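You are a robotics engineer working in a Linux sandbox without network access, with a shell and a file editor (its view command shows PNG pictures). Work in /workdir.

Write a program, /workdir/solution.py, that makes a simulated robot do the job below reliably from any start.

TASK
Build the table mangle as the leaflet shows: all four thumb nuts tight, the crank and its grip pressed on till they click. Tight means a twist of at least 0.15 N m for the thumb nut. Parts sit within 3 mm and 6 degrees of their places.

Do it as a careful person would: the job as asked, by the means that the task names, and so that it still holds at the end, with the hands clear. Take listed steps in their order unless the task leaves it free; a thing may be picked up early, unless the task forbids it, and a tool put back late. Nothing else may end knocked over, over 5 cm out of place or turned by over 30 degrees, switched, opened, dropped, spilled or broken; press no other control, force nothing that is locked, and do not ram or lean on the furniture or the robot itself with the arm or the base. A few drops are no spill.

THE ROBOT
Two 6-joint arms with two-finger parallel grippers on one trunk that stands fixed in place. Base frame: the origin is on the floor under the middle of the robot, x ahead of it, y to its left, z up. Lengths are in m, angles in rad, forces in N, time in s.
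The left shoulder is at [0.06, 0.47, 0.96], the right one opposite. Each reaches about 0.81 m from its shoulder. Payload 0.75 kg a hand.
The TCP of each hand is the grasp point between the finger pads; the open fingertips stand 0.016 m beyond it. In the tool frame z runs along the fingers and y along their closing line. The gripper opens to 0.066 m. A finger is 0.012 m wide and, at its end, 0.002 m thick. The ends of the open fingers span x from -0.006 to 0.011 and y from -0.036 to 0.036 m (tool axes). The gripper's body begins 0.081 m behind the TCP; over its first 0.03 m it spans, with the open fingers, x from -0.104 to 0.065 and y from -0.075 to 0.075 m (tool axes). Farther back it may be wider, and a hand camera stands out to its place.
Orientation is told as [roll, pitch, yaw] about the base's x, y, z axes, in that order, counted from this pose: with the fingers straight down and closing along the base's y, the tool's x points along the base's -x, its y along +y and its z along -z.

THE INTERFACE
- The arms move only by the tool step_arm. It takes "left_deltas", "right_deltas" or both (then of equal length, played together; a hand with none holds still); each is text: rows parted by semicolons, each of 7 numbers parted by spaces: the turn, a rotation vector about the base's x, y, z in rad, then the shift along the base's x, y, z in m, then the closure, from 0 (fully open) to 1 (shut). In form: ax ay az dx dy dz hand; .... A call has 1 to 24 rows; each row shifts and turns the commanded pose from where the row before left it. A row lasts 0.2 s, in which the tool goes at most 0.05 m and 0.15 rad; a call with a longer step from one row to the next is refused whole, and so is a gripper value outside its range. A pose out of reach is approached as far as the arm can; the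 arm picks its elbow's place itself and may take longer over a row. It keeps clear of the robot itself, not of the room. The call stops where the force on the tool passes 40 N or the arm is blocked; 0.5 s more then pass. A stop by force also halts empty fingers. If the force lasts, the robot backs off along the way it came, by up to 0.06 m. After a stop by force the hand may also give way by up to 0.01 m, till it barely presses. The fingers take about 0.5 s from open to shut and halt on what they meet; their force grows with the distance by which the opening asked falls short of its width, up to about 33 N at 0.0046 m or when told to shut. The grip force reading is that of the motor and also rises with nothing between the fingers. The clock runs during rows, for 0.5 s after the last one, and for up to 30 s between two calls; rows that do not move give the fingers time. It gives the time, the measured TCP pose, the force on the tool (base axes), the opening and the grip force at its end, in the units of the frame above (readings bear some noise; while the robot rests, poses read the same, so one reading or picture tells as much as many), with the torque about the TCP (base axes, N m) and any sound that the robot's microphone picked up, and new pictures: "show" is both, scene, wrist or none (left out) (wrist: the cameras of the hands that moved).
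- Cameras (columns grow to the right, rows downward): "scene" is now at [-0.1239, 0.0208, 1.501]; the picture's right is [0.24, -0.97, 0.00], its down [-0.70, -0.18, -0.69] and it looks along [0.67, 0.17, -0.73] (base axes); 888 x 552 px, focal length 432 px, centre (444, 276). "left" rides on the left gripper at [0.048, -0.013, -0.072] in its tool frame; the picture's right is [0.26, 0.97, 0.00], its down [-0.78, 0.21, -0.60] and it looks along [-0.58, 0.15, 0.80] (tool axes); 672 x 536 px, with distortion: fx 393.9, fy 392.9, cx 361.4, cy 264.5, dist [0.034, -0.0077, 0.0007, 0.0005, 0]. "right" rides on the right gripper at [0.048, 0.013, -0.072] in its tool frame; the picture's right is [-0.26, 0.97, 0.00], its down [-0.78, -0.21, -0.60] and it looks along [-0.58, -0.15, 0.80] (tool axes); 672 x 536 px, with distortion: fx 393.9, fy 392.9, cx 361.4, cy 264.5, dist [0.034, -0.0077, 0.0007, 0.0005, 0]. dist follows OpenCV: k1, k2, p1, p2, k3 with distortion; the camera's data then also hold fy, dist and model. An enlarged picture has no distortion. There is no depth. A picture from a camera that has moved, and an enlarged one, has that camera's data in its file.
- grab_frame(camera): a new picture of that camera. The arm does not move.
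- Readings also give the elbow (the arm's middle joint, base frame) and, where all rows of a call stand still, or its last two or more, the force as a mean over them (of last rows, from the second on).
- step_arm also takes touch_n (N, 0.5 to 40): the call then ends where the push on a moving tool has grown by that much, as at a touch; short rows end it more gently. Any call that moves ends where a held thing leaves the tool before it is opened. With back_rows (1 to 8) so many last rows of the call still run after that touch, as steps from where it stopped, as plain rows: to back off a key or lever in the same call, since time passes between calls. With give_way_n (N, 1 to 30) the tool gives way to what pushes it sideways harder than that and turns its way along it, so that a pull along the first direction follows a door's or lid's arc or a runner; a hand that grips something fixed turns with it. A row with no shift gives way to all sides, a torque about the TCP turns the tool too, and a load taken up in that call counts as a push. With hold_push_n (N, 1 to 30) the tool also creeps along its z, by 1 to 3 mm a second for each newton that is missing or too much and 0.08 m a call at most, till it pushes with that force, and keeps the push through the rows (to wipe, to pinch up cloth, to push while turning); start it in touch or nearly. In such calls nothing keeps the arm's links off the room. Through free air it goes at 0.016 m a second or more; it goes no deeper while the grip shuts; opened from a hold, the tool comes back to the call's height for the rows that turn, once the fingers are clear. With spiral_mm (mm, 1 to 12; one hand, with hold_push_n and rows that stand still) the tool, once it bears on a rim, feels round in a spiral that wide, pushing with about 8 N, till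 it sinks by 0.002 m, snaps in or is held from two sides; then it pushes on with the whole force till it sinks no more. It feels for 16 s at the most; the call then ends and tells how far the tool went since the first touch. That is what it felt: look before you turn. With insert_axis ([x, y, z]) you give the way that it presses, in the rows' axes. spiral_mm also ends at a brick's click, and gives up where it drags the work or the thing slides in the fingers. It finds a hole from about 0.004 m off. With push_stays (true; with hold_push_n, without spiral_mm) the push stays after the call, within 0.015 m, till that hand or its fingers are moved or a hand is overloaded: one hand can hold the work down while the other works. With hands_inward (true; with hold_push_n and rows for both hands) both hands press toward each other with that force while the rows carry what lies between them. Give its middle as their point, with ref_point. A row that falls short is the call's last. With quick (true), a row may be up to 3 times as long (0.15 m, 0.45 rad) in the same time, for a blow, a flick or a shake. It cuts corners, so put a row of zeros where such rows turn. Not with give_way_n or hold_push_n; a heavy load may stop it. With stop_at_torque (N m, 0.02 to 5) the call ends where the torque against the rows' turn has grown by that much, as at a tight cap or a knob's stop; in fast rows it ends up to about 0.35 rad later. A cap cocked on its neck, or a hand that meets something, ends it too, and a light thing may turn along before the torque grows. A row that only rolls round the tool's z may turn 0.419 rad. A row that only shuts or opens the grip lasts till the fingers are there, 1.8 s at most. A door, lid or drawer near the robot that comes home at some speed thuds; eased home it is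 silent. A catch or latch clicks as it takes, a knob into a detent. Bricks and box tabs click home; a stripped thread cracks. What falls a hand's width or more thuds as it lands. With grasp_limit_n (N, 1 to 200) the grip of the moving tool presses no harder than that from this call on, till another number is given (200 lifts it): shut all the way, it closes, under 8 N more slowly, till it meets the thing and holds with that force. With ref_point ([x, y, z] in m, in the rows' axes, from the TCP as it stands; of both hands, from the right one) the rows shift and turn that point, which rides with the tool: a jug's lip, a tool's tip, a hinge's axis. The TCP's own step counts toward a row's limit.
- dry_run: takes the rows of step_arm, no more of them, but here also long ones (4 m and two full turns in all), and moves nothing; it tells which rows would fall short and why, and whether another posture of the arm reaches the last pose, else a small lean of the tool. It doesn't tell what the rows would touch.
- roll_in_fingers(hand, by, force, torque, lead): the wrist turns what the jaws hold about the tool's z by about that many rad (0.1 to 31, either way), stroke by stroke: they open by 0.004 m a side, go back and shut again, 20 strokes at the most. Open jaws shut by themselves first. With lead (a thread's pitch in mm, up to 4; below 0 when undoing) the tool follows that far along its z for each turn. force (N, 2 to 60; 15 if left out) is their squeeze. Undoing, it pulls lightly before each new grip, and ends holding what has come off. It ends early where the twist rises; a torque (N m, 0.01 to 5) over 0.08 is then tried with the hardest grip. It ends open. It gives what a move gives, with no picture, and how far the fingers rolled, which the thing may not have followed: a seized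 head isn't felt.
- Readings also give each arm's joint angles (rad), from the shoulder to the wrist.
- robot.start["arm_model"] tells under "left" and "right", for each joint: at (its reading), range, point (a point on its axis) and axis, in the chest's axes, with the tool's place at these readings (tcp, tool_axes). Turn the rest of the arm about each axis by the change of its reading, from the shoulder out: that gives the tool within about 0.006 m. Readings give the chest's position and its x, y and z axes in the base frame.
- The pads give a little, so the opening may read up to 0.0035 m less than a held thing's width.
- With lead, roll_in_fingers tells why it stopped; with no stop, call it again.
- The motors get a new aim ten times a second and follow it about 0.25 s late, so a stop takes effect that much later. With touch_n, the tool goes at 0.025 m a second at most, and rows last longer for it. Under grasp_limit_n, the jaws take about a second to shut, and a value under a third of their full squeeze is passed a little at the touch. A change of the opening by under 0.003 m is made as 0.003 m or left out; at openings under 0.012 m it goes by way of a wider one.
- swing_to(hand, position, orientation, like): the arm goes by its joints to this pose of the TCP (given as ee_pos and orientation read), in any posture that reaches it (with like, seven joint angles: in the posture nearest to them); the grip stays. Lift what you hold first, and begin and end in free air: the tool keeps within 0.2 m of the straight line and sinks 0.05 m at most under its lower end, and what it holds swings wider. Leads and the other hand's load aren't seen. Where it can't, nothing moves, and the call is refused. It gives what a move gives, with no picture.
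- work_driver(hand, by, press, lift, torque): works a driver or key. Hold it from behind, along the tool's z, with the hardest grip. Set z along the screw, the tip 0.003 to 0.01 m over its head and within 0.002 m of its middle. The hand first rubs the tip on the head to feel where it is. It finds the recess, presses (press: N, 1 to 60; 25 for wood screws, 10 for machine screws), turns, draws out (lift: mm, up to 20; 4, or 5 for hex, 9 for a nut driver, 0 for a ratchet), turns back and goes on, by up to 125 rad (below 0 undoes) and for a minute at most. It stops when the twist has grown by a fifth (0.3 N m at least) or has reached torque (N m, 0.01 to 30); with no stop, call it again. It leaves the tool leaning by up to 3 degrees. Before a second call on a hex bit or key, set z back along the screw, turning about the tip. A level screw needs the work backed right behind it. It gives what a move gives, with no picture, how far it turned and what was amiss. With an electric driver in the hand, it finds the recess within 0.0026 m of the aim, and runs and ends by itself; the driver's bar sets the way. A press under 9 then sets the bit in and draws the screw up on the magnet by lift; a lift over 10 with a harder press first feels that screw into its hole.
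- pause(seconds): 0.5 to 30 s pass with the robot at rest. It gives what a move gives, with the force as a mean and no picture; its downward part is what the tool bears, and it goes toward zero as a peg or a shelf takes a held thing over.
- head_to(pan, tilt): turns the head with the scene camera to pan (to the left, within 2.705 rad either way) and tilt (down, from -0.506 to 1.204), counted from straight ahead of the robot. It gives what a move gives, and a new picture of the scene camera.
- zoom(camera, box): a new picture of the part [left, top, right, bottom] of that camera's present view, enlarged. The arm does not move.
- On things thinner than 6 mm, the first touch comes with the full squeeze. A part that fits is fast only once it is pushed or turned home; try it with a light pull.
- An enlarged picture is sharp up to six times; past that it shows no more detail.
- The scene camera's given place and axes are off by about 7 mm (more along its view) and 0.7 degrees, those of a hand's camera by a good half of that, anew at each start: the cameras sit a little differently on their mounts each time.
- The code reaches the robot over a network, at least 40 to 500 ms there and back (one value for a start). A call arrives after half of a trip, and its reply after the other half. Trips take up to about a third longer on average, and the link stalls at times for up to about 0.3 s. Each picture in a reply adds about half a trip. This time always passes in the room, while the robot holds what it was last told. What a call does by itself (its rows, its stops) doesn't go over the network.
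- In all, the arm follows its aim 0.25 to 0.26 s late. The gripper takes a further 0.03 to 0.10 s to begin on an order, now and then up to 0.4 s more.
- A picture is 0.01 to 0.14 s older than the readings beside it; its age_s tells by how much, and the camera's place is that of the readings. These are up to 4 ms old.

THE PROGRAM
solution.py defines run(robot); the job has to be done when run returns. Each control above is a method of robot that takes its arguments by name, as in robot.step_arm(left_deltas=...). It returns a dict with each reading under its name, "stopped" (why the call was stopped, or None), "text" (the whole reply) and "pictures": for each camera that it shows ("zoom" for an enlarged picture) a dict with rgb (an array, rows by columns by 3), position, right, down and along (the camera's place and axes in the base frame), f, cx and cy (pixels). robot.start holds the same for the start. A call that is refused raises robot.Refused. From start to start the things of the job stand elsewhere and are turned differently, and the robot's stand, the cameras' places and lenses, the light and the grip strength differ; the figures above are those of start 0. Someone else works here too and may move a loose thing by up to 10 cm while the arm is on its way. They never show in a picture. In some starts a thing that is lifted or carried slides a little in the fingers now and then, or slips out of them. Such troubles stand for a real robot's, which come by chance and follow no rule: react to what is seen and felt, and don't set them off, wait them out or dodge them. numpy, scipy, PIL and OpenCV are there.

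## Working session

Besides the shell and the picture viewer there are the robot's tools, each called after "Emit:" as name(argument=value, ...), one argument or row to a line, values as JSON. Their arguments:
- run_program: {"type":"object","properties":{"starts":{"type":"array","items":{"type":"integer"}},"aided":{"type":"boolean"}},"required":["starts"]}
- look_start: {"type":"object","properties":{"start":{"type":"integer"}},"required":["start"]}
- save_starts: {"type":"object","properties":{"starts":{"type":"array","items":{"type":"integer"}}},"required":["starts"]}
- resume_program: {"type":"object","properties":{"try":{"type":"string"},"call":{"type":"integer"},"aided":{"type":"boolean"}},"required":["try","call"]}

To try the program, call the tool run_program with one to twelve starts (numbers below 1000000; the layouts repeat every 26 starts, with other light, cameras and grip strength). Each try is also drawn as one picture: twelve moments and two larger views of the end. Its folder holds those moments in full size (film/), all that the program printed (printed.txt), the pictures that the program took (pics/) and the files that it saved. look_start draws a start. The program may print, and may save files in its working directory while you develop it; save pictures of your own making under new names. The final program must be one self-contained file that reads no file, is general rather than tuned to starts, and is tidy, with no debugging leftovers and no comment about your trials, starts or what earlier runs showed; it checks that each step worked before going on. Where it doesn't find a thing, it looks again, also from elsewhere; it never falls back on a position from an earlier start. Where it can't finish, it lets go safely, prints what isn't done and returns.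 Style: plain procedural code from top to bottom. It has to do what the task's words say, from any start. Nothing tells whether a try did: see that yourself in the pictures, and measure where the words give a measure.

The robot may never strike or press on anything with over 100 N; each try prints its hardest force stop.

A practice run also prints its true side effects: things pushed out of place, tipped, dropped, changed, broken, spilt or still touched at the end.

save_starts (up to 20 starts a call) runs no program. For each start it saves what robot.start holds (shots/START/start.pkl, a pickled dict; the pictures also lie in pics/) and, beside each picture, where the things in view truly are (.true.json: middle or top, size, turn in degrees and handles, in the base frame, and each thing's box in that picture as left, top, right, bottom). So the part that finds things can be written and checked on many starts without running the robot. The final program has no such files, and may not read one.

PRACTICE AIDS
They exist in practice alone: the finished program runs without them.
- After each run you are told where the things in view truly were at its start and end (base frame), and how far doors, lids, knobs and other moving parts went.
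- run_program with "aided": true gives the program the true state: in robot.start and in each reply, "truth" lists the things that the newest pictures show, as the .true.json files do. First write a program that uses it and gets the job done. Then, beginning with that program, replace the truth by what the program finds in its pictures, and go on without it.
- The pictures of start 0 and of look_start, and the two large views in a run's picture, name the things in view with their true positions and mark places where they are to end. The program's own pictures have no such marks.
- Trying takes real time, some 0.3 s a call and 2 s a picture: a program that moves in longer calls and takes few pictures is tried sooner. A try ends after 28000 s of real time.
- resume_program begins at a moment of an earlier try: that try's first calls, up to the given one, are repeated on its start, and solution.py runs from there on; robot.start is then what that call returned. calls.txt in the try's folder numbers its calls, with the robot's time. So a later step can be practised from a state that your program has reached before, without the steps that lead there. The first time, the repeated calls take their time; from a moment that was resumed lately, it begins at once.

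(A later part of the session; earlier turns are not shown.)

```bash
cd /workdir && cat src/84_crank.py && cat src/80_handle.py
```

```text
# ---------------------------------------------------------------- the crank's swing

def play_of(thing):
    """The covariance of a mounted thing's step. The crank may also swing round its hub."""
    if thing["name"] != "crank":
        return 25 * BASE_DRIFT if thing["name"] == "base" else spread((0.5, 0.5, 0.2), 0.4)
    axis = thing["pose"][:3, 1]
    swing = np.r_[np.cross(axis, middle_of(thing) - thing["pose"][:3, 3]), axis] * 3 * DEG
    return spread((0.5, 1.2, 0.5), 0.5) + np.outer(swing, swing)


def crank_seat(cell):
    """The crank's pose on the drive roller, its arm hanging straight down."""
    roller_pose = cell["mounted"]["drive roller", 0]["pose"]
    return pose(carry(roller_pose, -115 * MM * Y), turn_between(Y, roller_pose[:3, 1]))


def swing_of(crank):
    return np.arctan2(crank["pose"][0, 2], crank["pose"][2, 2])


def swung(crank, angle):
    """The crank, turned on round its hub by an angle."""
    crank = dict(crank, pose=crank["pose"] @ pose(R=turn(angle * Y)))
    return dict(crank, cov=play_of(crank))


def side_stances():
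    """Orientations of the tool whose fingers close across the rollers' axis, and how far each tilts along that axis."""
    return [(turn(lean * Y) @ turn(tilt * X) @ turn(side * np.pi / 2 * Z) @ FINGERS_DOWN, tilt, side)
            for lean, tilt, side in product(np.arange(-70, 61, 5) * DEG, np.arange(0, 85, 7) * DEG, BOTH)]


def find_swing(cell, crank):
    """Finds from the side and from the head how the mounted crank stands: where it and the mangle behind it explain most edges."""
    hand, hanging = cell["hands"]["right"], dict(crank, pose=crank_seat(cell))
    turns = [(R, 4 * angle_between(R @ hand["mount"][:3, 2], Y - 0.25 * Z) ** 2) for R, _, _ in side_stances()]
    side_view = scout(cell, hand, carry(hanging["pose"], -22 * MM * Y), 0.2, turns)
    views = [dict(mangle_view(cell, (-180, -20)), screens=screens_of(cell)[3:])] + [side_view] * bool(side_view)
    built = [thing for thing in without(cell["things"], crank) if thing.get("mounted") or thing["name"] == "base"]
    others = without(cell["things"], crank, *built) + screens_of(cell)[:3]
    fits = sorted((match(views, [swung(hanging, angle)], built + others, None, (6, 4), gap=4.0) for angle in np.arange(-180, 180, 4) * DEG), key=evidence)
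    fit = max(fits[-24:], key=lambda fit: evidence(match(views, fit["things"] + fixed(built), others, None, (4,), gap=4.0)) - 0.3 * fit["strain"])
    crank.update(pose=fit["things"][0]["pose"], cov=fit["covs"][1] + 0.1 * play_of(fit["things"][0]), score=fit["score"])


def crank_stance(cell, crank, handle, width):
    """A hand, the crank's poses along its arc toward the bottom, and the tool's poses that carry its handle there."""
    obstacles, swing = without(cell["things"], crank) + screens_of(cell)[:3], swing_of(crank)
    for part_way, room in ((1, 2.5 * MM), (0.5, 2.5 * MM), (1, MM), (0.5, MM), (0.25, MM)):
        stages, options = [swung(crank, -share * swing) for share in np.linspace(0, part_way, 3 + int(part_way * abs(swing) / 0.1))], []
        for hand, (R, tilt, side) in product(cell["hands"].values(), side_stances()):
            poses = np.array([pose(carry(stage["pose"], handle) + R @ (4 * MM * Z - TIP), R) for stage in stages])
            options.append((posture_cost(hand, np.r_[poses, backed(poses[[0, -1]], HOVER)], 0).max() + abs(tilt - 0.5) - 0.3 * side, hand, poses))
        for cost, hand, poses in sorted(options, key=lambda option: option[0]):
            if cost < NEVER and all(room_at(hand, T, width + 8 * MM, obstacles + [stage]) > room for T, stage in zip(poses, stages)):
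                return hand, stages, poses
    return None, None, None


def hang_crank(cell, tolerance):
    """Turns the crank by its pin, or by its grip, till its arm points straight down. False if it doesn't get there."""
    crank = cell["mounted"]["crank", 0]
    handle, width = ((PIN - 26 * Y) * MM, 22 * MM) if ("grip", 0) in cell["mounted"] else ((PIN - 17 * Y) * MM, 8 * MM)
    for _ in range(5):
        hand, stages, poses = crank_stance(cell, crank, handle, width) if abs(swing_of(crank)) > tolerance else (None, None, None)
        if hand is None:
            break
        crank["cov"] = play_of(crank)
        if reach_for(cell, hand, crank, inverse(crank["pose"]) @ poses[0], width):
            opening, start = hand["width"], carry(crank["pose"], handle)
            angles = np.linspace(0, swing_of(stages[-1]) - swing_of(crank), len(stages))[1:]
            set_fingers(cell, hand, width - 3 * MM)
            arc = [pose(carry(swung(crank, angle)["pose"], handle) - start) @ tool(hand) for angle in angles]
            trace(cell, hand, arc, contact=True)
            settle(cell, hand, arc[-1], 0.8 * MM, TIP, 0.005, Y)
            let_go(cell, hand, opening)
            crank.update(swung(crank, angles[-1]))
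            withdraw(cell, hand)
        find_swing(cell, crank)
    return abs(swing_of(crank)) <= tolerance


# ---------------------------------------------------------------- pressing the crank and its grip home

# In mm: the middle of each one's outer face, and how wide the fingers stand to press on it, clear of the crank's bore.
FACES = {"crank": (np.array([0, -22, 0]), 13), "grip": (np.array([0, -40, 0]), 4)}


def on_face(part, R, gap):
    """The tool's pose, turned by R, that has its fingertips so far off a part's outer face."""
    leading = TIP + 5 * MM * X * np.clip(4 * R[1, 0], -1, 1)
    return pose(carry(part["pose"], FACES[part["name"]][0] * MM - gap * Y) - R @ leading, R)


def pressing_stance(cell, part):
    """The hand that presses on a part's outer face, and its orientation: as nearly along the axis as its reach allows."""
    obstacles, width, options = without(cell["things"], part) + screens_of(cell)[:3], FACES[part["name"]][1] * MM, []
    for hand, (R, tilt, _) in product(cell["hands"].values(), side_stances()):
        poses = np.array([on_face(part, R, gap * MM) for gap in (-12, 5, 30)])
        options.append((posture_cost(hand, poses, 0).max() - 4 * np.sin(tilt), hand, R, poses))
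    for cost, hand, R, poses in sorted(options, key=lambda option: option[0]):
        if cost < NEVER / 2 and room_at(hand, poses[1], width, [part]) > 3.5 * MM and all(room_at(hand, T, width, obstacles) > 3 * MM for T in poses[1:]):
            return hand, R
    return None, None


def hold_down(cell, hand):
    """Sets a hand's fingertips on the top bar and presses, so that the mangle can't slide."""
    bar, obstacles = cell["mounted"]["top bar", 0], obstacles_for(cell, hand)
    point = middle_of(bar) + np.array([0, -35 * hand["sign"], 13]) * MM
    poses = [pose(point - R @ TIP, R) for R, tilt, _ in side_stances() if tilt == 0]
    for T in sorted(poses, key=lambda T: posture_cost(hand, pose(HOVER * Z) @ T, 0)):
        if posture_cost(hand, np.array([T, pose(HOVER * Z) @ T]), 0).max() < NEVER and room_at(hand, pose(10 * MM * Z) @ T, 0, obstacles) > 3 * MM:
            set_fingers(cell, hand, 0.0)
            if travel(cell, hand, reachable(hand, pose(HOVER * Z) @ T)) and look(cell, hand):
                glide(cell, hand, pose(8 * MM * Z) @ T)
                settle(cell, hand, pose(6 * MM * Z) @ T, 1.5 * MM)
                glide(cell, hand, T, 3 * MM, contact=True)
                push(cell, hand, -18 * Z, point)
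            return


def press(cell, hand, way, point, forces):
    """Presses a point of the tool against the way out of a seat, harder and harder, till the part clicks or gives way too far."""
    start = carry(tool(hand), point)
    for force in forces:
        back = start - carry(tool(hand), point)
        aside = back - way * (back @ way)
        steadying = aside * min(1.2 / MM, 0.3 * force / (norm(aside) + 1e-9))
        if "snap" in cell["sounds"] or back @ way > 22 * MM or not push(cell, hand, steadying - force * way, start - back):
            break
    relax(cell, hand)


def press_home(cell, part, attempts):
    """Presses a part that sits on its pin home with the fingertips. If it resists, the other hand holds the mangle down."""
    for attempt in range(attempts):
        hand, R = pressing_stance(cell, part) if "snap" not in cell["sounds"] else (None, None)
        if hand is None:
            break
        helper, way = other_hand(cell, hand), -part["pose"][:3, 1]
        park(cell, helper)
        set_fingers(cell, hand, FACES[part["name"]][1] * MM)
        travel(cell, hand, reachable(hand, on_face(part, R, 30 * MM)))
        if attempt:
            mangle_view(cell, (-180, -20))
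            part["cov"] = play_of(part) + spread((6 * (part["name"] == "grip"), 1, 1), 0.5)
            hold_down(cell, helper)
        for gap in (30, 12, 4, 4):
            glide(cell, hand, on_face(part, R, gap * MM), 6 * MM)
            look(cell, hand, [part])
        settle(cell, hand, on_face(part, R, 3 * MM), 0.8 * MM, TIP, 0.01, way)
        glide(cell, hand, on_face(part, R, -2 * MM), 2.5 * MM, contact=True)
        press(cell, hand, way, TIP, (range(6, 40, 4), (8, 16, 24, 40), (10, 18, 50))[attempt])
        glide(cell, hand, pose(way * 30 * MM) @ tool(hand), 6 * MM)
        if attempt:
            relax(cell, helper)
            glide(cell, helper, pose(HOVER * Z) @ tool(helper))
    return "snap" in cell["sounds"]


# ---------------------------------------------------------------- taking and leaving parts

def obstacles_for(cell, hand):
    return without(cell["things"], hand["held"]) + screens_of(cell)[:3]


def forget(cell, part):
    cell["things"] = without(cell["things"], part)


def confirm(cell, hand, part):
    """Looks at a loose part from close by. False if it doesn't lie as it was thought to."""
    before = part["pose"]
    part["cov"] = LEANING if part["leaning"] else RESTING
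    view = look(cell, hand, [part])
    if view is None:
        return False
    screens = screens_of(cell, hand) + fixed_fingers(hand)
    if part["shape"]["radius"] < 0.05:
        others = without(cell["things"], part) + screens
        view = with_masks(view, others)
        rating = fitted([view], part, others)["rating"]
        for rival in identify(view, part["name"], project(view, middle_of(part))[0], others, rating < 0.45)[:1]:
            if rival["rating"] > max(0.3, rating + (0.12 if part.get("studied") else 0.04)) and gap_to(rival, [t for t in others if t["name"] in KINDS], MM) > -3 * MM:
                part.update(pose=rival["pose"], leaning=rival["leaning"], cov=LEANING if rival["leaning"] else RESTING, score=1.0, studied=False)
                rating = rival["rating"]
        part.update(rating=rating, score=part["score"] * (rating > 0.2))
    if part["score"] < 0.3:
        forget(cell, part)
        find_parts(cell, [view], screens)
        return False
    return norm(middle_of(part) - carry(before, part["shape"]["middle"])) < 8 * MM and norm(turn_vector(part["pose"][:3, :3] @ before[:3, :3].T)) < 12 * DEG


def pinched(hand, part, grasp):
    """The part's pose in the tool's frame once the fingers have centred and squared it."""
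    T = inverse(tool(hand)) @ part["pose"]
    middle, line, axis = carry(T @ grasp, TIP), T[:3, :3] @ grasp[:3, 1], T[:3, :3] @ KINDS[part["name"]].get("axis", grasp[:3, 1])
    squared = turn_between(axis, unit(axis * [1, 0, 1])) if abs(axis[1]) < 0.5 else turn_between(line, Y)
    return nudge(np.r_[0, -middle[1], 0, turn_vector(squared)], middle) @ T


def holds(hand):
    return hand["width"] > max(0.6 * hand["pinch"] - 2 * MM, 0.4 * MM) or hand["pinch"] < 4 * MM


def let_go(cell, hand, width):
    part = hand["held"]
    relax(cell, hand)
    if part:
        hand["held"], part["rides"] = None, False
    set_fingers(cell, hand, width)


def withdraw(cell, hand, distance=HOVER):
    glide(cell, hand, backed(tool(hand), 12 * MM), 5 * MM)
    glide(cell, hand, backed(tool(hand), distance - 12 * MM), 12 * MM)


def reach_for(cell, hand, part, grasp, width):
    """Brings the open fingers round a part. False if the part isn't as it was thought to be."""
    park(cell, other_hand(cell, hand))
    set_fingers(cell, hand, OPENING)
    for _ in range(2):
        q = reachable(hand, backed(part["pose"] @ grasp, HOVER))
        if q is None or not travel(cell, hand, q):
            return False
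        if norm(rig_of(hand)["cov"].diagonal()[:3]) < (9 * MM) ** 2:
            break
        look(cell, hand)
    if not (look(cell, hand, [part]) if part.get("mounted") or part.pop("astray", False) else confirm(cell, hand, part)):
        return False
    opening, room = opening_for(hand, part["pose"] @ grasp, width, obstacles_for(cell, hand))
    if room < 0.5 * MM:
        return False
    set_fingers(cell, hand, opening)
    for distance in (16 * MM, 0):
        glide(cell, hand, backed(part["pose"] @ grasp, distance), 6 * MM)
        for _ in range(3):
            if not look(cell, hand, [part]) or part["score"] < 0.25 and part["count"] > 30:
                withdraw(cell, hand, HOVER - distance)
                return False
            goal, loose = backed(part["pose"] @ grasp, distance), tool(hand)[:3, 2] if distance else tool(hand)[:3, 1] * 0.5
            miss = norm(misfit(hand, goal, TIP, 0.02, loose)[1])
            if miss > 1.0 * MM:
                settle(cell, hand, goal, 0.8 * MM, TIP, 0.02, loose)
            if miss < 3 * MM:
                break
    return True


def pick(cell, part, route):
    """Takes a part as the route says and lifts it. False if that didn't work."""
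    hand, grasp, width = route["hand"], route["grasp"], route["width"]
    part.setdefault("failed", []).append((grasp, list(cell["hands"]).index(hand["side"])))
    if not reach_for(cell, hand, part, grasp, width):
        return False
    opening = hand["width"]
    hand.update(pinch=width, grasp=pinched(hand, part, grasp))
    set_fingers(cell, hand, 0.0)
    if not holds(hand) or hand["width"] > width + 3 * MM:
        let_go(cell, hand, opening)
        withdraw(cell, hand)
        return False
    R = block_diag(*[tool(hand)[:3, :3]] * 2)
    hand["held"] = part
    if not part["leaning"] and middle_of(part)[2] < 0.08 and lift_for(cell, part) <= HOVER:
        part["lay"] = part["pose"]
    part.update(rides=True, failed=[], leaning=False, best=0.6, cov=R @ spread((1.2, 0.5, 1.2), (2.5, 3, 1.5)) @ R.T)
    carry_along(hand)
    glide(cell, hand, pose(lift_for(cell, part) * Z) @ tool(hand), 6 * MM)
    return still_held(cell, hand)


def still_held(cell, hand, focus=()):
    """Looks at what the hand holds. If it has slipped out, the hand opens and the part counts as missing."""
    part = hand["held"]
    part["cov"] = part["cov"] + slip_of(hand, 0.7, 1.2)
    if holds(hand):
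        look(cell, hand, focus)
        if holds(hand) and (hand["pinch"] > 4 * MM or part.get("score", 1) > 0.25):
            return True
    hand["held"] = None
    forget(cell, part)
    set_fingers(cell, hand, min(OPENING, hand["pinch"] + 10 * MM))
    return False


def put_down(cell, hand, rest):
    """Leaves the held part at a resting pose."""
    part = hand["held"]

    def target(height):
        return pose(height * Z) @ rest @ inverse(hand["grasp"])

    q = reachable(hand, target(HOVER))
    if q is None or not travel(cell, hand, q) or not still_held(cell, hand):
        return
    glide(cell, hand, target(8 * MM))
    if not still_held(cell, hand):
        return
    settle(cell, hand, target(5 * MM), 1.5 * MM)
    glide(cell, hand, target(-1.5 * MM), 3 * MM, contact=True)
    opening = opening_for(hand, tool(hand), hand["pinch"], obstacles_for(cell, hand))[0]
    let_go(cell, hand, opening)
    part.update(pose=pose((middle_of(part) - carry(rest, part["shape"]["middle"])) * [1, 1, 0]) @ rest, cov=RESTING, rating=1.0)
    withdraw(cell, hand)


def set_aside(cell, hand):
    """Lowers the held part onto a free spot, if need be just as it hangs, and lets go."""
    part, obstacles = hand["held"], obstacles_for(cell, hand)
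    rests = [lowered(part["name"], yaw @ part["pose"][:3, :3], place) for place in free_spots(cell, part, obstacles) for yaw in spins(Z, 12)]
    rests = [pose(height * MM * Z) @ T for height in (0, 5, 12, 25) for T in rests + resting_poses(cell, part, obstacles)]
    for rest in rests:
        T = rest @ inverse(hand["grasp"])
        if hand["held"] and posture_cost(hand, pose(HOVER * Z) @ T, 0) < NEVER and room_at(hand, T, hand["pinch"] + 6 * MM, obstacles) > LEAST_ROOM:
            put_down(cell, hand, rest)
    part.update(leaning=True, studied=False)
```

```bash
cd /workdir && cat src/60_plan.py
```

```text
# ---------------------------------------------------------------- planning

HOVER = 45 * MM
NEVER = 1e4
RELAY_COST = 6.0
LEAST_ROOM = 0.6 * MM
GRASPS, CLEAR = {}, {}


def grasps_of(name):
    """All grasps of a kind of part: the tool's poses in the part's frame, their widths and costs."""
    if name not in GRASPS:
        rows = []
        for centre, line, width, depth, cost in KINDS[name]["pinches"]:
            for y in (line, -line):
                x = unit(np.cross(y, Z if abs(y[2]) < 0.9 else Y))
                for spin in spins(Y, 36):
                    R = np.column_stack([x, y, np.cross(x, y)]) @ spin
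                    if name not in ("drive roller", "top roller") or R[2, 2] < -0.7:
                        rows.append((pose(np.array(centre) * MM + R @ (depth * MM * Z - TIP), R), width * MM, cost))
        GRASPS[name] = [np.array(column) for column in zip(*rows)]
    return GRASPS[name]


def posture_cost(hand, T, floor):
    """How awkward the poses T are for an arm; NEVER where it can't reach or dips under the floor."""
    q, left = joints_for(hand, T)
    margin = np.minimum(q - JOINT_RANGE[:, 0], JOINT_RANGE[:, 1] - q)
    corners = np.vstack([SHAPES["palm"]["corners"], SHAPES["wrist"]["corners"]])
    lowest = T[..., 2, 3] + (T[..., 2, :3] @ corners.T).min(-1)
    tight = (ramp(margin, np.array([0, 0, 0, 0.8, 0.45, 0.5]) + 1e-6, 0) ** 2).sum(-1)
    cost = 2 * tight + 4 * ramp(left, 0.045, 0.008) ** 2 + 0.6 * np.arccos(np.clip(-T[..., 2, 2], -1, 1)) ** 2 \
        + 0.04 * (q[..., 3] ** 2 + q[..., 5] ** 2)
    return np.where((left > 0.008) & (margin.min(-1) > 0.04) & (lowest > floor + 3 * MM), cost, NEVER)


def room_at(hand, T, width, obstacles, limit=5 * MM):
    """How much room the hand has at a pose. Its body, being less surely placed, counts as nearer."""
    q = reachable(hand, T)
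    if q is None:
        return -1.0
    for k, body in enumerate(bodies(hand, q, width, T)[:5]):
        scale = 1 if k < 2 else 2.5
        limit = gap_to(body, obstacles, limit * scale) / scale
        if limit <= 0:
            break
    return limit


def backed(T, distance):
    return T @ pose(-distance * Z)


def opening_for(hand, T, width, obstacles):
    """How wide to open at a grasp, and the room that leaves on the way in or out."""
    best = (-1.0, width)
    for extra in (14 * MM, 10 * MM, 6.5 * MM):
        room = 5 * MM
        for distance in (0, 10 * MM, 22 * MM, HOVER):
            room = room_at(hand, backed(T, distance), min(width + extra, OPENING), obstacles, room) if room > best[0] else room
        best = max(best, (room, min(width + extra, OPENING)))
        if room > 3.2 * MM:
            break
    return best[1], best[0]


def stop_cost(hand, stop, grasp, width, obstacles, part):
    """What it costs to take or leave a part at a stop, and to move it along the stop's way. Less room will do for one that is already held."""
    T = stop["pose"] @ grasp
    if room_at(hand, T, width + 6.5 * MM, obstacles, MM) < LEAST_ROOM * (1 if part else 0.1):
        return NEVER
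    room = opening_for(hand, T, width, obstacles + part)[1]
    for distance in np.linspace(0, stop["travel"], 2 + int(stop["travel"] / (25 * MM)))[1:]:
        room = room_at(hand, pose(stop["way"] * distance) @ T, width, obstacles, room) if room > 0 else room
    return NEVER if room < LEAST_ROOM * (1 if part else 0.1) else 2.5 * ramp(room, 3.2 * MM, MM) ** 2 + 8 * (room < MM)


def free_spots(cell, part, obstacles):
    """A few places on the board with room for a part, where the arms reach well. A frame needs room only for its foot."""
    radius, spots = 0.04 if part["name"] == "frame" else part["shape"]["radius"], []
    points = np.vstack([carry(t["pose"], t["shape"]["wire"]) for t in obstacles if t["name"] in KINDS or t["name"] in ("holders", "base")])
    grid = np.array([(x, y, 0) for x in np.arange(-0.225, 0.07, 0.01) for y in np.arange(-0.365, 0.37, 0.01)])
    room = cKDTree(points[:, :2]).query(grid[:, :2])[0] - radius
    for thing in obstacles:
        if thing["name"] in ("base", "drip pan"):
            local = carry(inverse(thing["pose"]), grid)[:, :2]
            room[np.all((local > thing["shape"]["low"][:2]) & (local < thing["shape"]["high"][:2]), axis=1)] = -1
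    reaches = np.array([np.linalg.norm((grid - hand["shoulder"])[:, :2], axis=1) for hand in cell["hands"].values()])
    inside = np.array([edge_distance(point) for point in grid]) > radius + 6 * MM
    for reach, count in ((reaches.max(0), 3), (reaches[0], 1), (reaches[1], 1)):
        cost = np.where(inside & (room > 6 * MM), 10 * np.maximum(reach, 0.5) + 1.5 * ramp(room, 0.035, 0) ** 2, NEVER)
        for _ in range(count):
            for spot_ in spots:
                cost[np.linalg.norm(grid - spot_, axis=1) < 0.035] = NEVER
            if cost.min() < NEVER:
                spots.append(grid[cost.argmin()])
    return spots


def lift_for(cell, part):
    """How far a part has to be lifted to come free. Only on the base can it be between guides."""
    lift, others = HOVER, without(cell["things"], part)
    while np.all(np.abs(middle_of(part)[:2]) < [0.06, 0.113]) and gap_to(dict(part, pose=pose((lift - 12 * MM) * Z) @ part["pose"]), others, 3 * MM) < 3 * MM:
        lift += 10 * MM
    return lift


def lowered(name, R, place):
    """The pose of a part, turned by R, that touches the board at a place."""
    T = centred(name, R, place)
    return pose(-Z * carry(T, SHAPES[name]["corners"])[:, 2].min()) @ T


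def resting_poses(cell, part, obstacles):
    """Where a part can be put down for a while: where it lay, on the board, in its rack, or the pan across the racked rollers."""
    name, rests = part["name"], [part["lay"]] if "lay" in part and gap_to(dict(part, pose=pose(2 * MM * Z) @ part["lay"]), obstacles, MM) > 0 else []
    racked = [t for t in obstacles if t["name"].endswith("roller") and norm(t["pose"][:3, 3] - KINDS[t["name"]]["homes"][0][:3, 3]) < 8 * MM]
    if name == "drip pan" and len(racked) == 2:
        rests += [spot(-156.2, y, 44, turn(yaw * DEG * Z)) for y in (-25, 0) for yaw in (0, 90, 180, 270)]
    if name.endswith("roller"):
        return rests + KINDS[name]["homes"]
    turns = spins(Z, 12) if name == "frame" else lying_turns(name, 12)
    return rests + [lowered(name, R, place) for place in free_spots(cell, part, obstacles) for R in turns]


def cheapest_chain(cost, own, rests):
    """The cheapest series of (stop, arm, grasp) from the first stop, by way of rests, to a goal."""
    goals = 1 + rests
    levels = [cost[goals:].min(0)]
    leaving = []
    for _ in range(2 if rests else 0):
        leaving.append((cost[1:goals] + own + levels[-1]).reshape(rests, -1))
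        levels.append(np.minimum(levels[0], (cost[1:goals] + RELAY_COST + leaving[-1].min(1)[:, None, None]).min(0)))
    total = cost[0] + own + levels[-1]
    (arm, grasp), stop, chain = np.unravel_index(total.argmin(), total.shape), 0, []
    for level in range(len(levels) - 1, -1, -1):
        chain.append((stop, arm, grasp))
        if levels[level][arm, grasp] >= levels[0][arm, grasp]:
            return total.min(), chain + [(goals + cost[goals:, arm, grasp].argmin(), arm, grasp)]
        rest = (cost[1:goals, arm, grasp] + leaving[level - 1].min(1)).argmin()
        chain.append((1 + rest, arm, grasp))
        stop, (arm, grasp) = 1 + rest, np.unravel_index(leaving[level - 1][rest].argmin(), total.shape)


def rough_costs(hands, stop, grasps, widths):
    """What each grasp costs each arm at a stop, going only by its reach and the board under the fingers.

    For a way in from the side it also counts where the camera looks, and that a stretched arm is unsteady.
    """
    T, floor = stop["pose"] @ grasps, stop.get("floor", 0.0)
    tips = T[:, 2, 3] + T[:, 2, :3] @ TIP - np.abs(T[:, 2, 1]) * (widths / 2 + 4 * MM) - np.abs(T[:, 2, 0]) * 4.5 * MM
    possible = (T[:, 2, 2] < 0.15) & (tips > floor) & (widths > stop.get("width", 0))
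    cost = np.full((len(hands), len(grasps)), NEVER, np.float32)
    for arm, hand in enumerate(hands):
        blind = ramp(T[possible, :3, :3] @ hand["mount"][:3, 2] @ stop["way"], -0.35, 0.35) * (abs(stop["way"][2]) < 0.5)
        stretched = ramp(joints_for(hand, T[possible])[1], 0.075, 0.015) ** 2 * (abs(stop["way"][2]) < 0.5)
        cost[arm, possible] = stop["cost"] + 3 * blind + 12 * stretched + np.maximum(
            *(posture_cost(hand, pose(stop["way"] * distance) @ T[possible], floor) for distance in (0, stop["travel"])))
    return cost


def fits_round(name, g):
    """Whether the hand, in the part's grasp number g, stays clear of the part itself."""
    if (name, g) not in CLEAR:
        T, width = grasps_of(name)[0][g], grasps_of(name)[1][g] + 2.4 * MM
        hand = [thing_at("left finger", T @ pose(Y * width / 2)), thing_at("right finger", T @ pose(-Y * width / 2)), thing_at("palm", T)]
        CLEAR[name, g] = gap_to(thing_at(name, np.eye(4)), hand, MM) > 0.3 * MM
    return CLEAR[name, g]


def best_chain(cost, own, rests, extra_cost, limit):
    """The cheapest chain and its cost. Only entries that matter get their extra cost, which is slow to find."""
    checked = np.zeros(cost.shape, bool)
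    cost += np.float32(0.15)
    for count in range(3000):
        if count % 50 == 0:
            columns = np.nonzero((cost.min(1) < NEVER / 2).sum(0) > 1)[0]
            table = np.ascontiguousarray(cost[:, :, columns])
        total, chain = cheapest_chain(table, own[columns].astype(np.float32), rests) if len(columns) else (NEVER, [])
        if total > limit:
            break
        unchecked = [(k, arm, column) for k, arm, column in chain if not checked[k, arm, columns[column]]]
        if not unchecked:
            return total, [(k, arm, columns[column]) for k, arm, column in chain]
        for k, arm, column in sorted(unchecked, key=lambda entry: 0 < entry[0] <= rests):
            entry = (k, arm, columns[column])
            extra = extra_cost(*entry)
            cost[entry] += extra - 0.15
            checked[entry], table[:, :, column] = True, cost[:, :, columns[column]]
            if cost[entry] > NEVER / 2:
                break
    return NEVER, None


def plan(cell, part, goals):
    """How to get a part to one of the goals, putting it down on the way for a new grasp where needed.

    Gives the hand, the grasp and its width for the first stretch, and the goal or the resting pose at
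    which that stretch ends. None if there is no way.
    """
    hands, obstacles = list(cell["hands"].values()), without(cell["things"], part) + screens_of(cell)[:3]
    grasps, widths, own = grasps_of(part["name"])
    holder = next((k for k, hand in enumerate(hands) if hand["held"] is part), None)
    if holder is not None:
        grasps, widths, own = np.r_[grasps, [inverse(hands[holder]["grasp"])]], np.r_[widths, hands[holder]["pinch"]], np.r_[own, NEVER]
    known, route = {}, None

    def extra_cost(k, arm, g):
        if k == 0 and holder is not None:
            return 0.0
        if own[g] < NEVER and not fits_round(part["name"], g):
            cost[:, :, g] = NEVER
            return 0.0
        key = (k == 0, arm, round(widths[g], 4), np.round(stops[k]["pose"] @ grasps[g], 4).tobytes())
        if key not in known:
            known[key] = stop_cost(hands[arm], stops[k], grasps[g], widths[g], obstacles, [dict(part, pose=stops[k]["pose"])] * int(own[g] < NEVER))
        return known[key]

    for with_rests in (False, True):
        rests = resting_poses(cell, part, obstacles) if with_rests else []
        stops = [{"pose": T, "way": Z, "travel": HOVER, "cost": 0.0} for T in [part["pose"]] + rests] + goals
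        stops[0]["travel"] = lift_for(cell, part)
        stops[0]["floor"] = -10 * MM if edge_distance(middle_of(part)) < part["shape"]["radius"] + 15 * MM else 0.0
        cost = np.array([rough_costs(hands, stop, grasps, widths) for stop in stops])
        if holder is not None:
            cost[0] = NEVER
            cost[0, holder, -1] = -NEVER
        for grasp, arm in part.get("failed", []):
            cost[0, arm] += 1.0 * (np.abs(grasps - grasp).max((1, 2)) < 0.3) * (holder is None)
        total, chain = best_chain(cost, own, len(rests), extra_cost, route["cost"] if route else NEVER / 2)
        if chain:
            k, arm, g = chain[1]
            route = {"hand": hands[arm], "grasp": grasps[g], "width": widths[g], "stop": stops[k], "cost": total, "stretches": len(chain) // 2}
        if total < RELAY_COST + 2:
            break
    return route


def arm_room(cell, hand, q, obstacles, limit):
    parts = bodies(hand, q)
    held = [dict(hand["held"], pose=parts[2]["pose"] @ hand["grasp"])] if hand["held"] else []
    for body in held + parts[:5]:
        limit = gap_to(body, obstacles, limit)
    return limit


def joint_line(hand, a, b):
    """Points on the straight line between two postures, one for each row."""
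    poses = [links(hand, a + (b - a) * share)[2] for share in np.linspace(0, 1, 9)]
    count = 1 + int(8 * max(max(norm(Q[:3, 3] - P[:3, 3]) / 0.03, norm(turn_vector(Q[:3, :3] @ P[:3, :3].T)) / 0.115) for P, Q in zip(poses, poses[1:])))
    return [a + (b - a) * k / count for k in range(1, count + 1)]


def travel(cell, hand, goal):
    """Takes the arm through free air to a posture, raising it from the shoulder as far as is needed."""
    obstacles = without(cell["things"], hand["held"]) + screens_of(cell, hand)
    ends = [(links(hand, q)[2][:3, 3], arm_room(cell, hand, q, obstacles, 0.025)) for q in (hand["q"], goal)]
    tucks = [np.array([0, -a, b, 0, 0, 0]) for a, b in ((0, 0), (0.08, 0), (0.18, 0), (0.32, 0.05), (0.5, 0.2), (0.75, 0.4))]
    best = (-np.inf, None)
    for up, down in sorted(((a, b) for a in tucks for b in tucks), key=lambda pair: -1.3 * pair[0][1] - pair[1][1] + abs(pair[0][1] - pair[1][1])):
        corners, path, spare = [hand["q"], hand["q"] + up, goal + down, goal], [], 0.0
        for a, b in zip(corners, corners[1:]):
            path += joint_line(hand, a, b) + [b] * (b is not goal) if norm(b - a) > 1e-9 else []
        for q in path[:-1]:
            point = links(hand, q)[2][:3, 3]
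            needed = min([0.022] + [room - 3 * MM + 0.15 * norm(point - end) for end, room in ends])
            spare = min(spare, arm_room(cell, hand, q, obstacles, 0.025) - needed)
            if spare <= best[0]:
                break
        if spare > best[0]:
            best = (spare, path)
        if spare >= 0:
            break
    return not follow(cell, hand, best[1] or [goal])["stopped"]
```

```bash
cd /workdir && cat lg.py && python lg.py 038_start286 1655 1790 | cut -c1-200 | head -120
```

```text
import sys,glob,re
d=glob.glob(f'/workdir/runs/{sys.argv[1]}*')[0]; a,b=int(sys.argv[2]),int(sys.argv[3]); pat=sys.argv[4] if len(sys.argv)>4 else ''
for l in open(d+'/log.txt'):
    try: n=int(l[:5])
    except: 
        if a<=n<=b: print(l.rstrip())
        continue
    if a<=n<=b and re.search(pat,l):
        l=l[:5]+l[10:].strip(); l=re.sub(r'\[\s+','[',l); l=re.sub(r'\s+\]',']',l); l=re.sub(r'\s+',' ',l); l=re.sub(r'(?<![\d])-?0\.(?!\d)','0',l); l=re.sub(r'\| \w[\w ]* 0.00/0 \[.*?\] \[.*?\]','',l)
        l=re.sub(r'\[(-?0(\.[012])? ?){3}\]','~',l); l=re.sub(r' F \[.*?\]','',l) if len(sys.argv)<6 else l; l=re.sub(r' \d+\.\ds','',l)
        print(l[:200])
1655 creep 2.3 [0.5 -1.5 0.1] [1.9 0 0.9] [-9. -9. 7.]
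1656 creep 2.3 [0.6 -1. -0.2] [1.7 0 0.9] [-18. -21. 12.]
1657 creep 2.3 [0.6 0.2 -0.4] [1.6 0 0.8] [-19. -22. 11.]
1657 ease_on = True
1658 push 4 [-9.7 -118.6 82.] [6. 2. -5.]
1659 push 8 [-10.1 -118.3 82.] [4. -4. -4.]
1660 push 12 [-10.3 -117.8 82.4] [4. -6. -6.]
1663 look r [0.2 -0.7 -0.1] ~ | held 0.60/277 [0 0 -0.3] [-0.2 1.4 0] | drive rol 0.83/97 ~ ~
1663 push_on = True
1663 insert = True
1665 fingers 28.5 -> 28.3 0.0
1666 move r 3 by [-9.9 -4.5 5.] miss [0.8 -0.1 5.4]
1667 move r 3 by [-27.4 -12.5 13.6] miss [-0.2 0 -0.5]
1667 SCOUT
1669 move r 23 by [26.6 -106.4 -0.4] miss [1.9 -0.8 -0.6]
1670 fingers 66.0 -> 66.0 0.1
1671 look r [-1.2 2.6 3.5] [0.2 0.4 0.9]
1671 scout = dict
1672 swing -136.6 -> 3.3 0.53 hub [2.2 -114. 75.5] base [0.5 -0.1 0] ~
1672 PRESS_HOME
1672 stance ('right', array([4., 8., -4.]), array([-6., 6., 6.]))
1673 fingers 13.0 -> 13.3 0.1
1675 move r 26 by [23. 53.1 -33.1] miss [-2. 0.3 -0.9]
1678 look r [1.5 -0.9 2.6] [0.2 -0.5 -0.3] | crank 0.60/313 [-0.1 -0.5 -0.1] [0.6 0 -0.1]
1679 move r 4 by [-3.6 17.8 -5.2] miss [-2.7 -1.2 -3.9]
1681 look r [0 0.7 -0.5] ~ | crank 0.61/304 ~ [0.4 -0.1 -0.1]
1682 move r 2 by [2.7 8.3 4.8] miss [0.1 0.5 1.]
1684 look r ~ ~ | crank 0.64/294 ~ [0.3 -0.2 -0.1]
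1687 look r ~ ~ | crank 0.66/294 ~ ~
1692 settle [-1.8 0.2 -2.6 -0.1 0.1 0] -> 0.8 in 5
1693 move r 3 by [-0.6 6.2 -0.1] miss [-1.4 -1.5 -5.2] C
1694 push 6 [-6.8 -148.4 71.3] [-5. -9. 0]
1695 push 10 [-6.8 -148.1 71.8] [2. -8. -6.]
1696 push 15 [-6. -147.4 73.3] [6. -8. -8.]
1697 push 19 [-5.4 -147.2 74.3] [-7. -21. -1.]
1698 push 23 [-5.3 -146.6 74.7] [3. -17. -2.]
1699 push 27 [-5.1 -146.2 75.3] [-11. -28. 2.]
1700 push 31 [-4.8 -145.9 75.7] [-12. -33. 4.]
1701 push 35 [-4.5 -145.6 76.4] [-12. -37. 4.]
1702 push 39 [-4.4 -145.4 76.8] [-8. -38. 4.]
1704 move r 5 by [-0.1 -30. -0.4] miss [-0.9 0.3 -2.3]
1704 stance ('right', array([4., 8., -4.]), array([-6., 6., 6.]))
1705 fingers 13.0 -> 13.3 0.1
1706 move r 2 by [5.4 -7.7 4.6] miss [-0.8 -2.5 0.3]
1707 HOLD_DOWN
1708 fingers 0.0 -> 0.0 24.3
1710 move l 34 by [409.4 -484.1 -71.8] miss [-2.8 0.2 -1.6]
1711 look l [0.1 -0.1 2.6] [0.1 -0.4 0.3]
1712 move l 5 by [2.8 -0.2 -38.7] miss [-0.5 -0.9 0.4]
1712 settle [0.5 0.9 -0.7 0 -0.1 0.1] -> 1.3 in 0
1713 move l 3 by [0.5 0.9 -8.2] miss [0.8 1.1 3.1] C
1714 push 18 [-8.5 34.1 198.5] [3. -2. 20.]
1717 look r [0.1 -0.7 1.3] [0.4 -0.4 0] | crank 0.52/298 [0.2 1.1 0.4] [-1.6 -0.9 0.4]
1718 move r 4 by [0 20.5 1.9] miss [1.2 1.5 2.1]
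1720 look r [-0.6 0 -0.3] ~ | crank 0.56/295 ~ [-0.4 0.1 0.2]
1721 move r 2 by [-0.4 6.7 -1.4] miss [-0.1 0.9 -1.2]
1723 look r [0.3 0.3 0.1] ~ | crank 0.59/295 ~ ~
1726 look r [0.1 0 0.3] ~ | crank 0.61/293 ~ ~
1728 settle [-1.1 0.4 -1.4 0 0.1 0] -> 0.4 in 2
1729 move r 3 by [0 6.2 -0.1] miss [0.3 -1.9 -2.9] C
1730 push 8 [-4.8 -147.7 74.4] [7. -1. -7.]
1731 push 17 [-4.6 -147.5 75.4] [0 -12. -8.]
1732 push 25 [-4.4 -147. 76.3] [-4. -21. -7.]
1733 STOPPED step_arm stopped in row 4 (right hand): the force on the tool passed its limit at 40 N (the readings are from after the stop); the commanded pose is now the measured one
1733 push 41 [-3.7 -147.7 76.7] [-6. -6. 0]
1736 move r 3 by [-3.2 -3.9 -17.6] miss [0.5 -0.5 -1.4]
1736 move r 5 by [-0.3 -30. -1.2] miss [0.5 -0.5 -1.4]
1739 move l 3 by [-10.9 2.9 -54.2] miss [2.3 0.8 -3.2]
1739 move l 6 by [0 0 45.] miss [2.3 0.8 -3.2]
1739 stance ('right', array([4., 8., -4.]), array([-6., 6., 6.]))
1741 move l 34 by [-421.9 482.4 43.] miss [1.6 1.9 1.8]
1742 fingers 13.0 -> 13.3 0.1
1743 move r 2 by [3.6 -4.9 1.2] miss [-1.1 0 1.9]
1744 HOLD_DOWN
1745 fingers 0.0 -> 0.0 24.1
1747 move l 34 by [409.5 -486.7 -72.5] miss [-2.5 0.5 -3.2]
1748 look l [0.7 -1.5 2.6] [0 -0.4 0.1]
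1749 move l 5 by [1.8 1. -36.1] miss [1.3 0.7 2.]
1750 settle [-1.3 -0.8 -1.1 0 0.2 0] -> 1.1 in 1
1751 move l 2 by [0.4 0.8 -5.8] miss [-0.3 0.1 0.3] C
1752 push 18 [-8.4 33. 198.3] [9. -6. 26.]
1755 look r [0.3 -0.2 1.2] [0.2 -0.3 -0.2] | crank 0.55/309 [0.1 0.6 -0.1] [0.5 -0.1 0]
1756 move r 4 by [-1.6 18.8 -3.8] miss [-0.9 0.3 -2.9]
1758 look r [-0.4 0.2 -0.1] ~ | crank 0.57/302 ~ ~
1759 move r 2 by [1.4 7.5 3.4] miss [0.2 -0.1 1.4]
1761 look r ~ ~ | crank 0.61/296 ~ ~
1764 look r [0.3 -0.2 0.2] ~ | crank 0.61/299 ~ ~
1767 settle [-1.4 0.2 -0.7 0 0.1 0] -> 0.7 in 3
1768 move r 3 by [0.4 5.1 -0.5] miss [1.1 -1.7 -1.9] C
1769 push 10 [2.5 -151.4 78.2] [11. -5. -6.]
1770 push 18 [1.4 -150.8 76.4] [-3. -21. 6.]
1771 STOPPED step_arm stopped in row 6 (right hand): the arm was blocked (hand on something outside); the commanded pose is now the measured one
1771 TEXT step_arm heard: snap
1771 push 50 [0.9 -147.7 82.7] [-9. -7. 2.] snap
1774 move r 3 by [-2.3 -3.5 -15.7] miss [-0.2 -1.1 1.8]
1774 move r 5 by [0 -30. 0] miss [-0.2 -1.1 1.8]
1777 move l 3 by [-12.2 4.7 -56.6] miss [1.3 -0.2 -1.7]
1777 move l 6 by [0 0 45.] miss [1.3 -0.2 -1.7]
1777 press_home = True
1777 SCOUT
1779 move l 35 by [-422.9 485.7 39.6] miss [2.8 0.6 0.6]
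1781 move r 26 by [-24.5 -62.2 18.7] miss [0.7 0.4 2.7]
1782 fingers 66.0 -> 66.0 0.0
1783 look r [-0.1 1.6 1.5] [0.1 0.6 0.5]
1783 scout = dict
1784 swing 2.0 -> -2.3 0.70 hub [0.2 -110.5 75.7] base [0.7 1. 0] ~
1784 seated True [0.2 -110.5 75.7] [-0.1 -2.3 0] seat [1.5 -112.3 76.] ~
1784 fit_part = True
1784 === STEP 17 ('grip', 0) real 4033 cpu 335
1784 HANG_CRANK
1784 hang_crank = True
1784 plan grip [-182.8 -362. 11.4] [0 -0.1 101.9] right cost 6.3 n1 w22 z@pick [-3. -3. -9.] z@stop [7. 3. -7.] goal
1784 PICK
1784 REACH_FOR
1785 fingers 66.0 -> 66.0 0.0
1786 move r 21 by [-118.5 -95.4 -41.3] miss [0.9 1. 2.1]
1786 CONFIRM
1787 look r [-3.9 4.6 -0.2] [-0.9 -0.2 -0.3] | grip 0.74/117 [0.5 -1.7 0] [0 0 -0.5]
1787 confirm = True
1788 fingers 28.5 -> 29.0 0.0
```

```bash
cd /workdir && python lg.py 038_start292 20 200 "STOP|plan|seated|===|insert|slide|line_up|fit_part|offer|pick|put_down|PICK" | cut -c1-180 | head -90
```

```text
 26 === STEP 0 ('drip pan', 0) real 126 cpu 32
 26 plan drip pan [9.5 -225. -0.2] ~ left cost 0.3 n1 w1 z@pick [0 -2. -10.] z@stop [0 -2. -10.] goal
 26 PICK
 49 pick = True
 49 plan drip pan [6.5 -225.4 41.1] [0.3 1.6 -0.6] left cost 0.2 n1 w1 z@pick [0 -2. -10.] z@stop [0 -2. -10.] goal
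 55 line_up = True
 75 line_up = True
 75 offer = True
 79 slide_to 13.0 True [-1.2 0 10.8]
 83 slide_to 8.0 True [-0.1 0.4 6.5]
 83 line_up = True
 87 slide_to 3.0 True [-0.7 -0.1 2.5]
 92 line_up = True
 92 slide_in = True
 92 insert = True
 102 seated False [-2.6 0.4 15.2] [-0.7 1. 0] seat [0 0 16.2] ~
 102 fit_part = False
 102 plan drip pan [-2.6 0.4 15.2] [-0.7 1. 0] left cost 0.2 n1 w1 z@pick [0 0 -10.] z@stop [0 0 -10.] goal
 102 PICK
 123 STOPPED step_arm stopped in row 3 (left hand): the force on the tool passed its limit at 40 N (the readings are from after the stop); the commanded pose is now the measured on
 139 STOPPED step_arm stopped in row 3 (left hand): the force on the tool passed its limit at 40 N (the readings are from after the stop); the commanded pose is now the measured on
 144 pick = True
 144 plan drip pan [4.3 -1.4 67.7] [-0.9 0.3 0.2] left cost 0.2 n1 w1 z@pick [0 -1. -10.] z@stop [0 0 -10.] goal
 150 line_up = True
 156 line_up = True
 156 offer = True
 160 slide_to 13.0 True [1.8 -1.1 13.7]
 164 slide_to 8.0 True [2.1 -1.3 8.8]
 168 line_up = True
 172 slide_to 3.0 True [0.8 -3.1 -6.8]
 184 line_up = True
 184 slide_in = True
 184 insert = True
 194 seated True [-0.3 0.1 15.6] [-0.1 0.1 -0.3] seat [0.1 -0.2 16.2] ~
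 194 fit_part = True
 194 === STEP 1 ('frame', -1) real 450 cpu 55
 194 plan frame [5.1 255.2 0.2] ~ left cost 0.0 n1 w16 z@pick [0 0 -10.] z@stop [0 0 -10.] goal
 194 plan frame [5. 330.2 0.1] ~ left cost 0.0 n1 w16 z@pick [0 0 -10.] z@stop [0 0 -10.] goal
 194 PICK
```

```bash
cd /workdir && tail -25 runs/038_start300/log.txt | cut -c1-260; cat runs/038_start300/printed.txt | tail -5
```

```text
1101 1783  fit_part = True
1101 1783  === STEP 18 finish
1101 1783   SCOUT
1102 1786    move r 6 by [-24.7 -22.5  73.8] miss [0.7 0.4 0.4] F [-6.7, -4.6, -2.2] 
1103 1787    fingers 66.0 -> 66.0 0.2
1104 1787    look r 0.9s [ 1.2 -2.3 -0.2] [-0.1 -0.   0.1] 
1104 1787   scout = dict
1105 1787  swing -10.1 -> -0.8 0.66 5.9s hub [   1.3 -110.6   76.6] base [0.4 2.  0. ] [0.  0.  0.1]
1105 1787  HANG_CRANK
1105 1787  hang_crank = True
1107 1801   move r 23 by [-204.8 -461.7  201.3] miss [-1.8  0.5  3.2] F [0.6, -1.4, 0.2] 
1109 1801  inspect drip pan 0.80 [ 0.  -0.1 -0.1] at [-0.4  1.8 24.8]
1109 1801  inspect frame 0.57 [-0.  -0.1 -0. ] at [  0.7 -91.8  95. ]
1109 1801  inspect frame 0.72 [-0.  -0.  -0.1] at [-0.1 96.5 95.2]
1109 1801  inspect lower bearing 0.65 [-0.  -0.1 -0. ] at [  1.5 -92.4  63.6]
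1109 1801  inspect lower bearing 0.40 [-0.1  0.1 -0. ] at [ 0.1 96.1 64. ]
1109 1801  inspect drive roller 0.60 [ 0.  -0.  -0.1] at [ 0.8 -5.4 76.3]
1109 1801  inspect top roller 0.80 [-0.1  0.4 -0.1] at [ -0.6   2.  115.8]
1109 1801  inspect upper bearing 0.77 [-0.1  0.1 -0. ] at [ -0.4 -94.1 133.4]
1109 1801  inspect upper bearing 0.64 [-0.1 -0.1 -0.1] at [ -0.9  97.1 133.3]
1109 1801  inspect buffer 0.51 [-0.  0. -0.] at [ -0.2 -94.9 154.6]
1109 1801  inspect buffer 0.49 [-0.  -0.1 -0. ] at [ -0.8  97.2 151.2]
1109 1801  inspect top bar 0.75 [-0.3  0.6 -0.2] at [  0.8   1.2 172.3]
1109 1801  inspect crank 0.77 [-0.  -0.4 -0. ] at [   1.8 -142.2   51.4]
1109 1801  END real 3226 cpu 280
AMISS ['the buffer seems to sit off its place']
```

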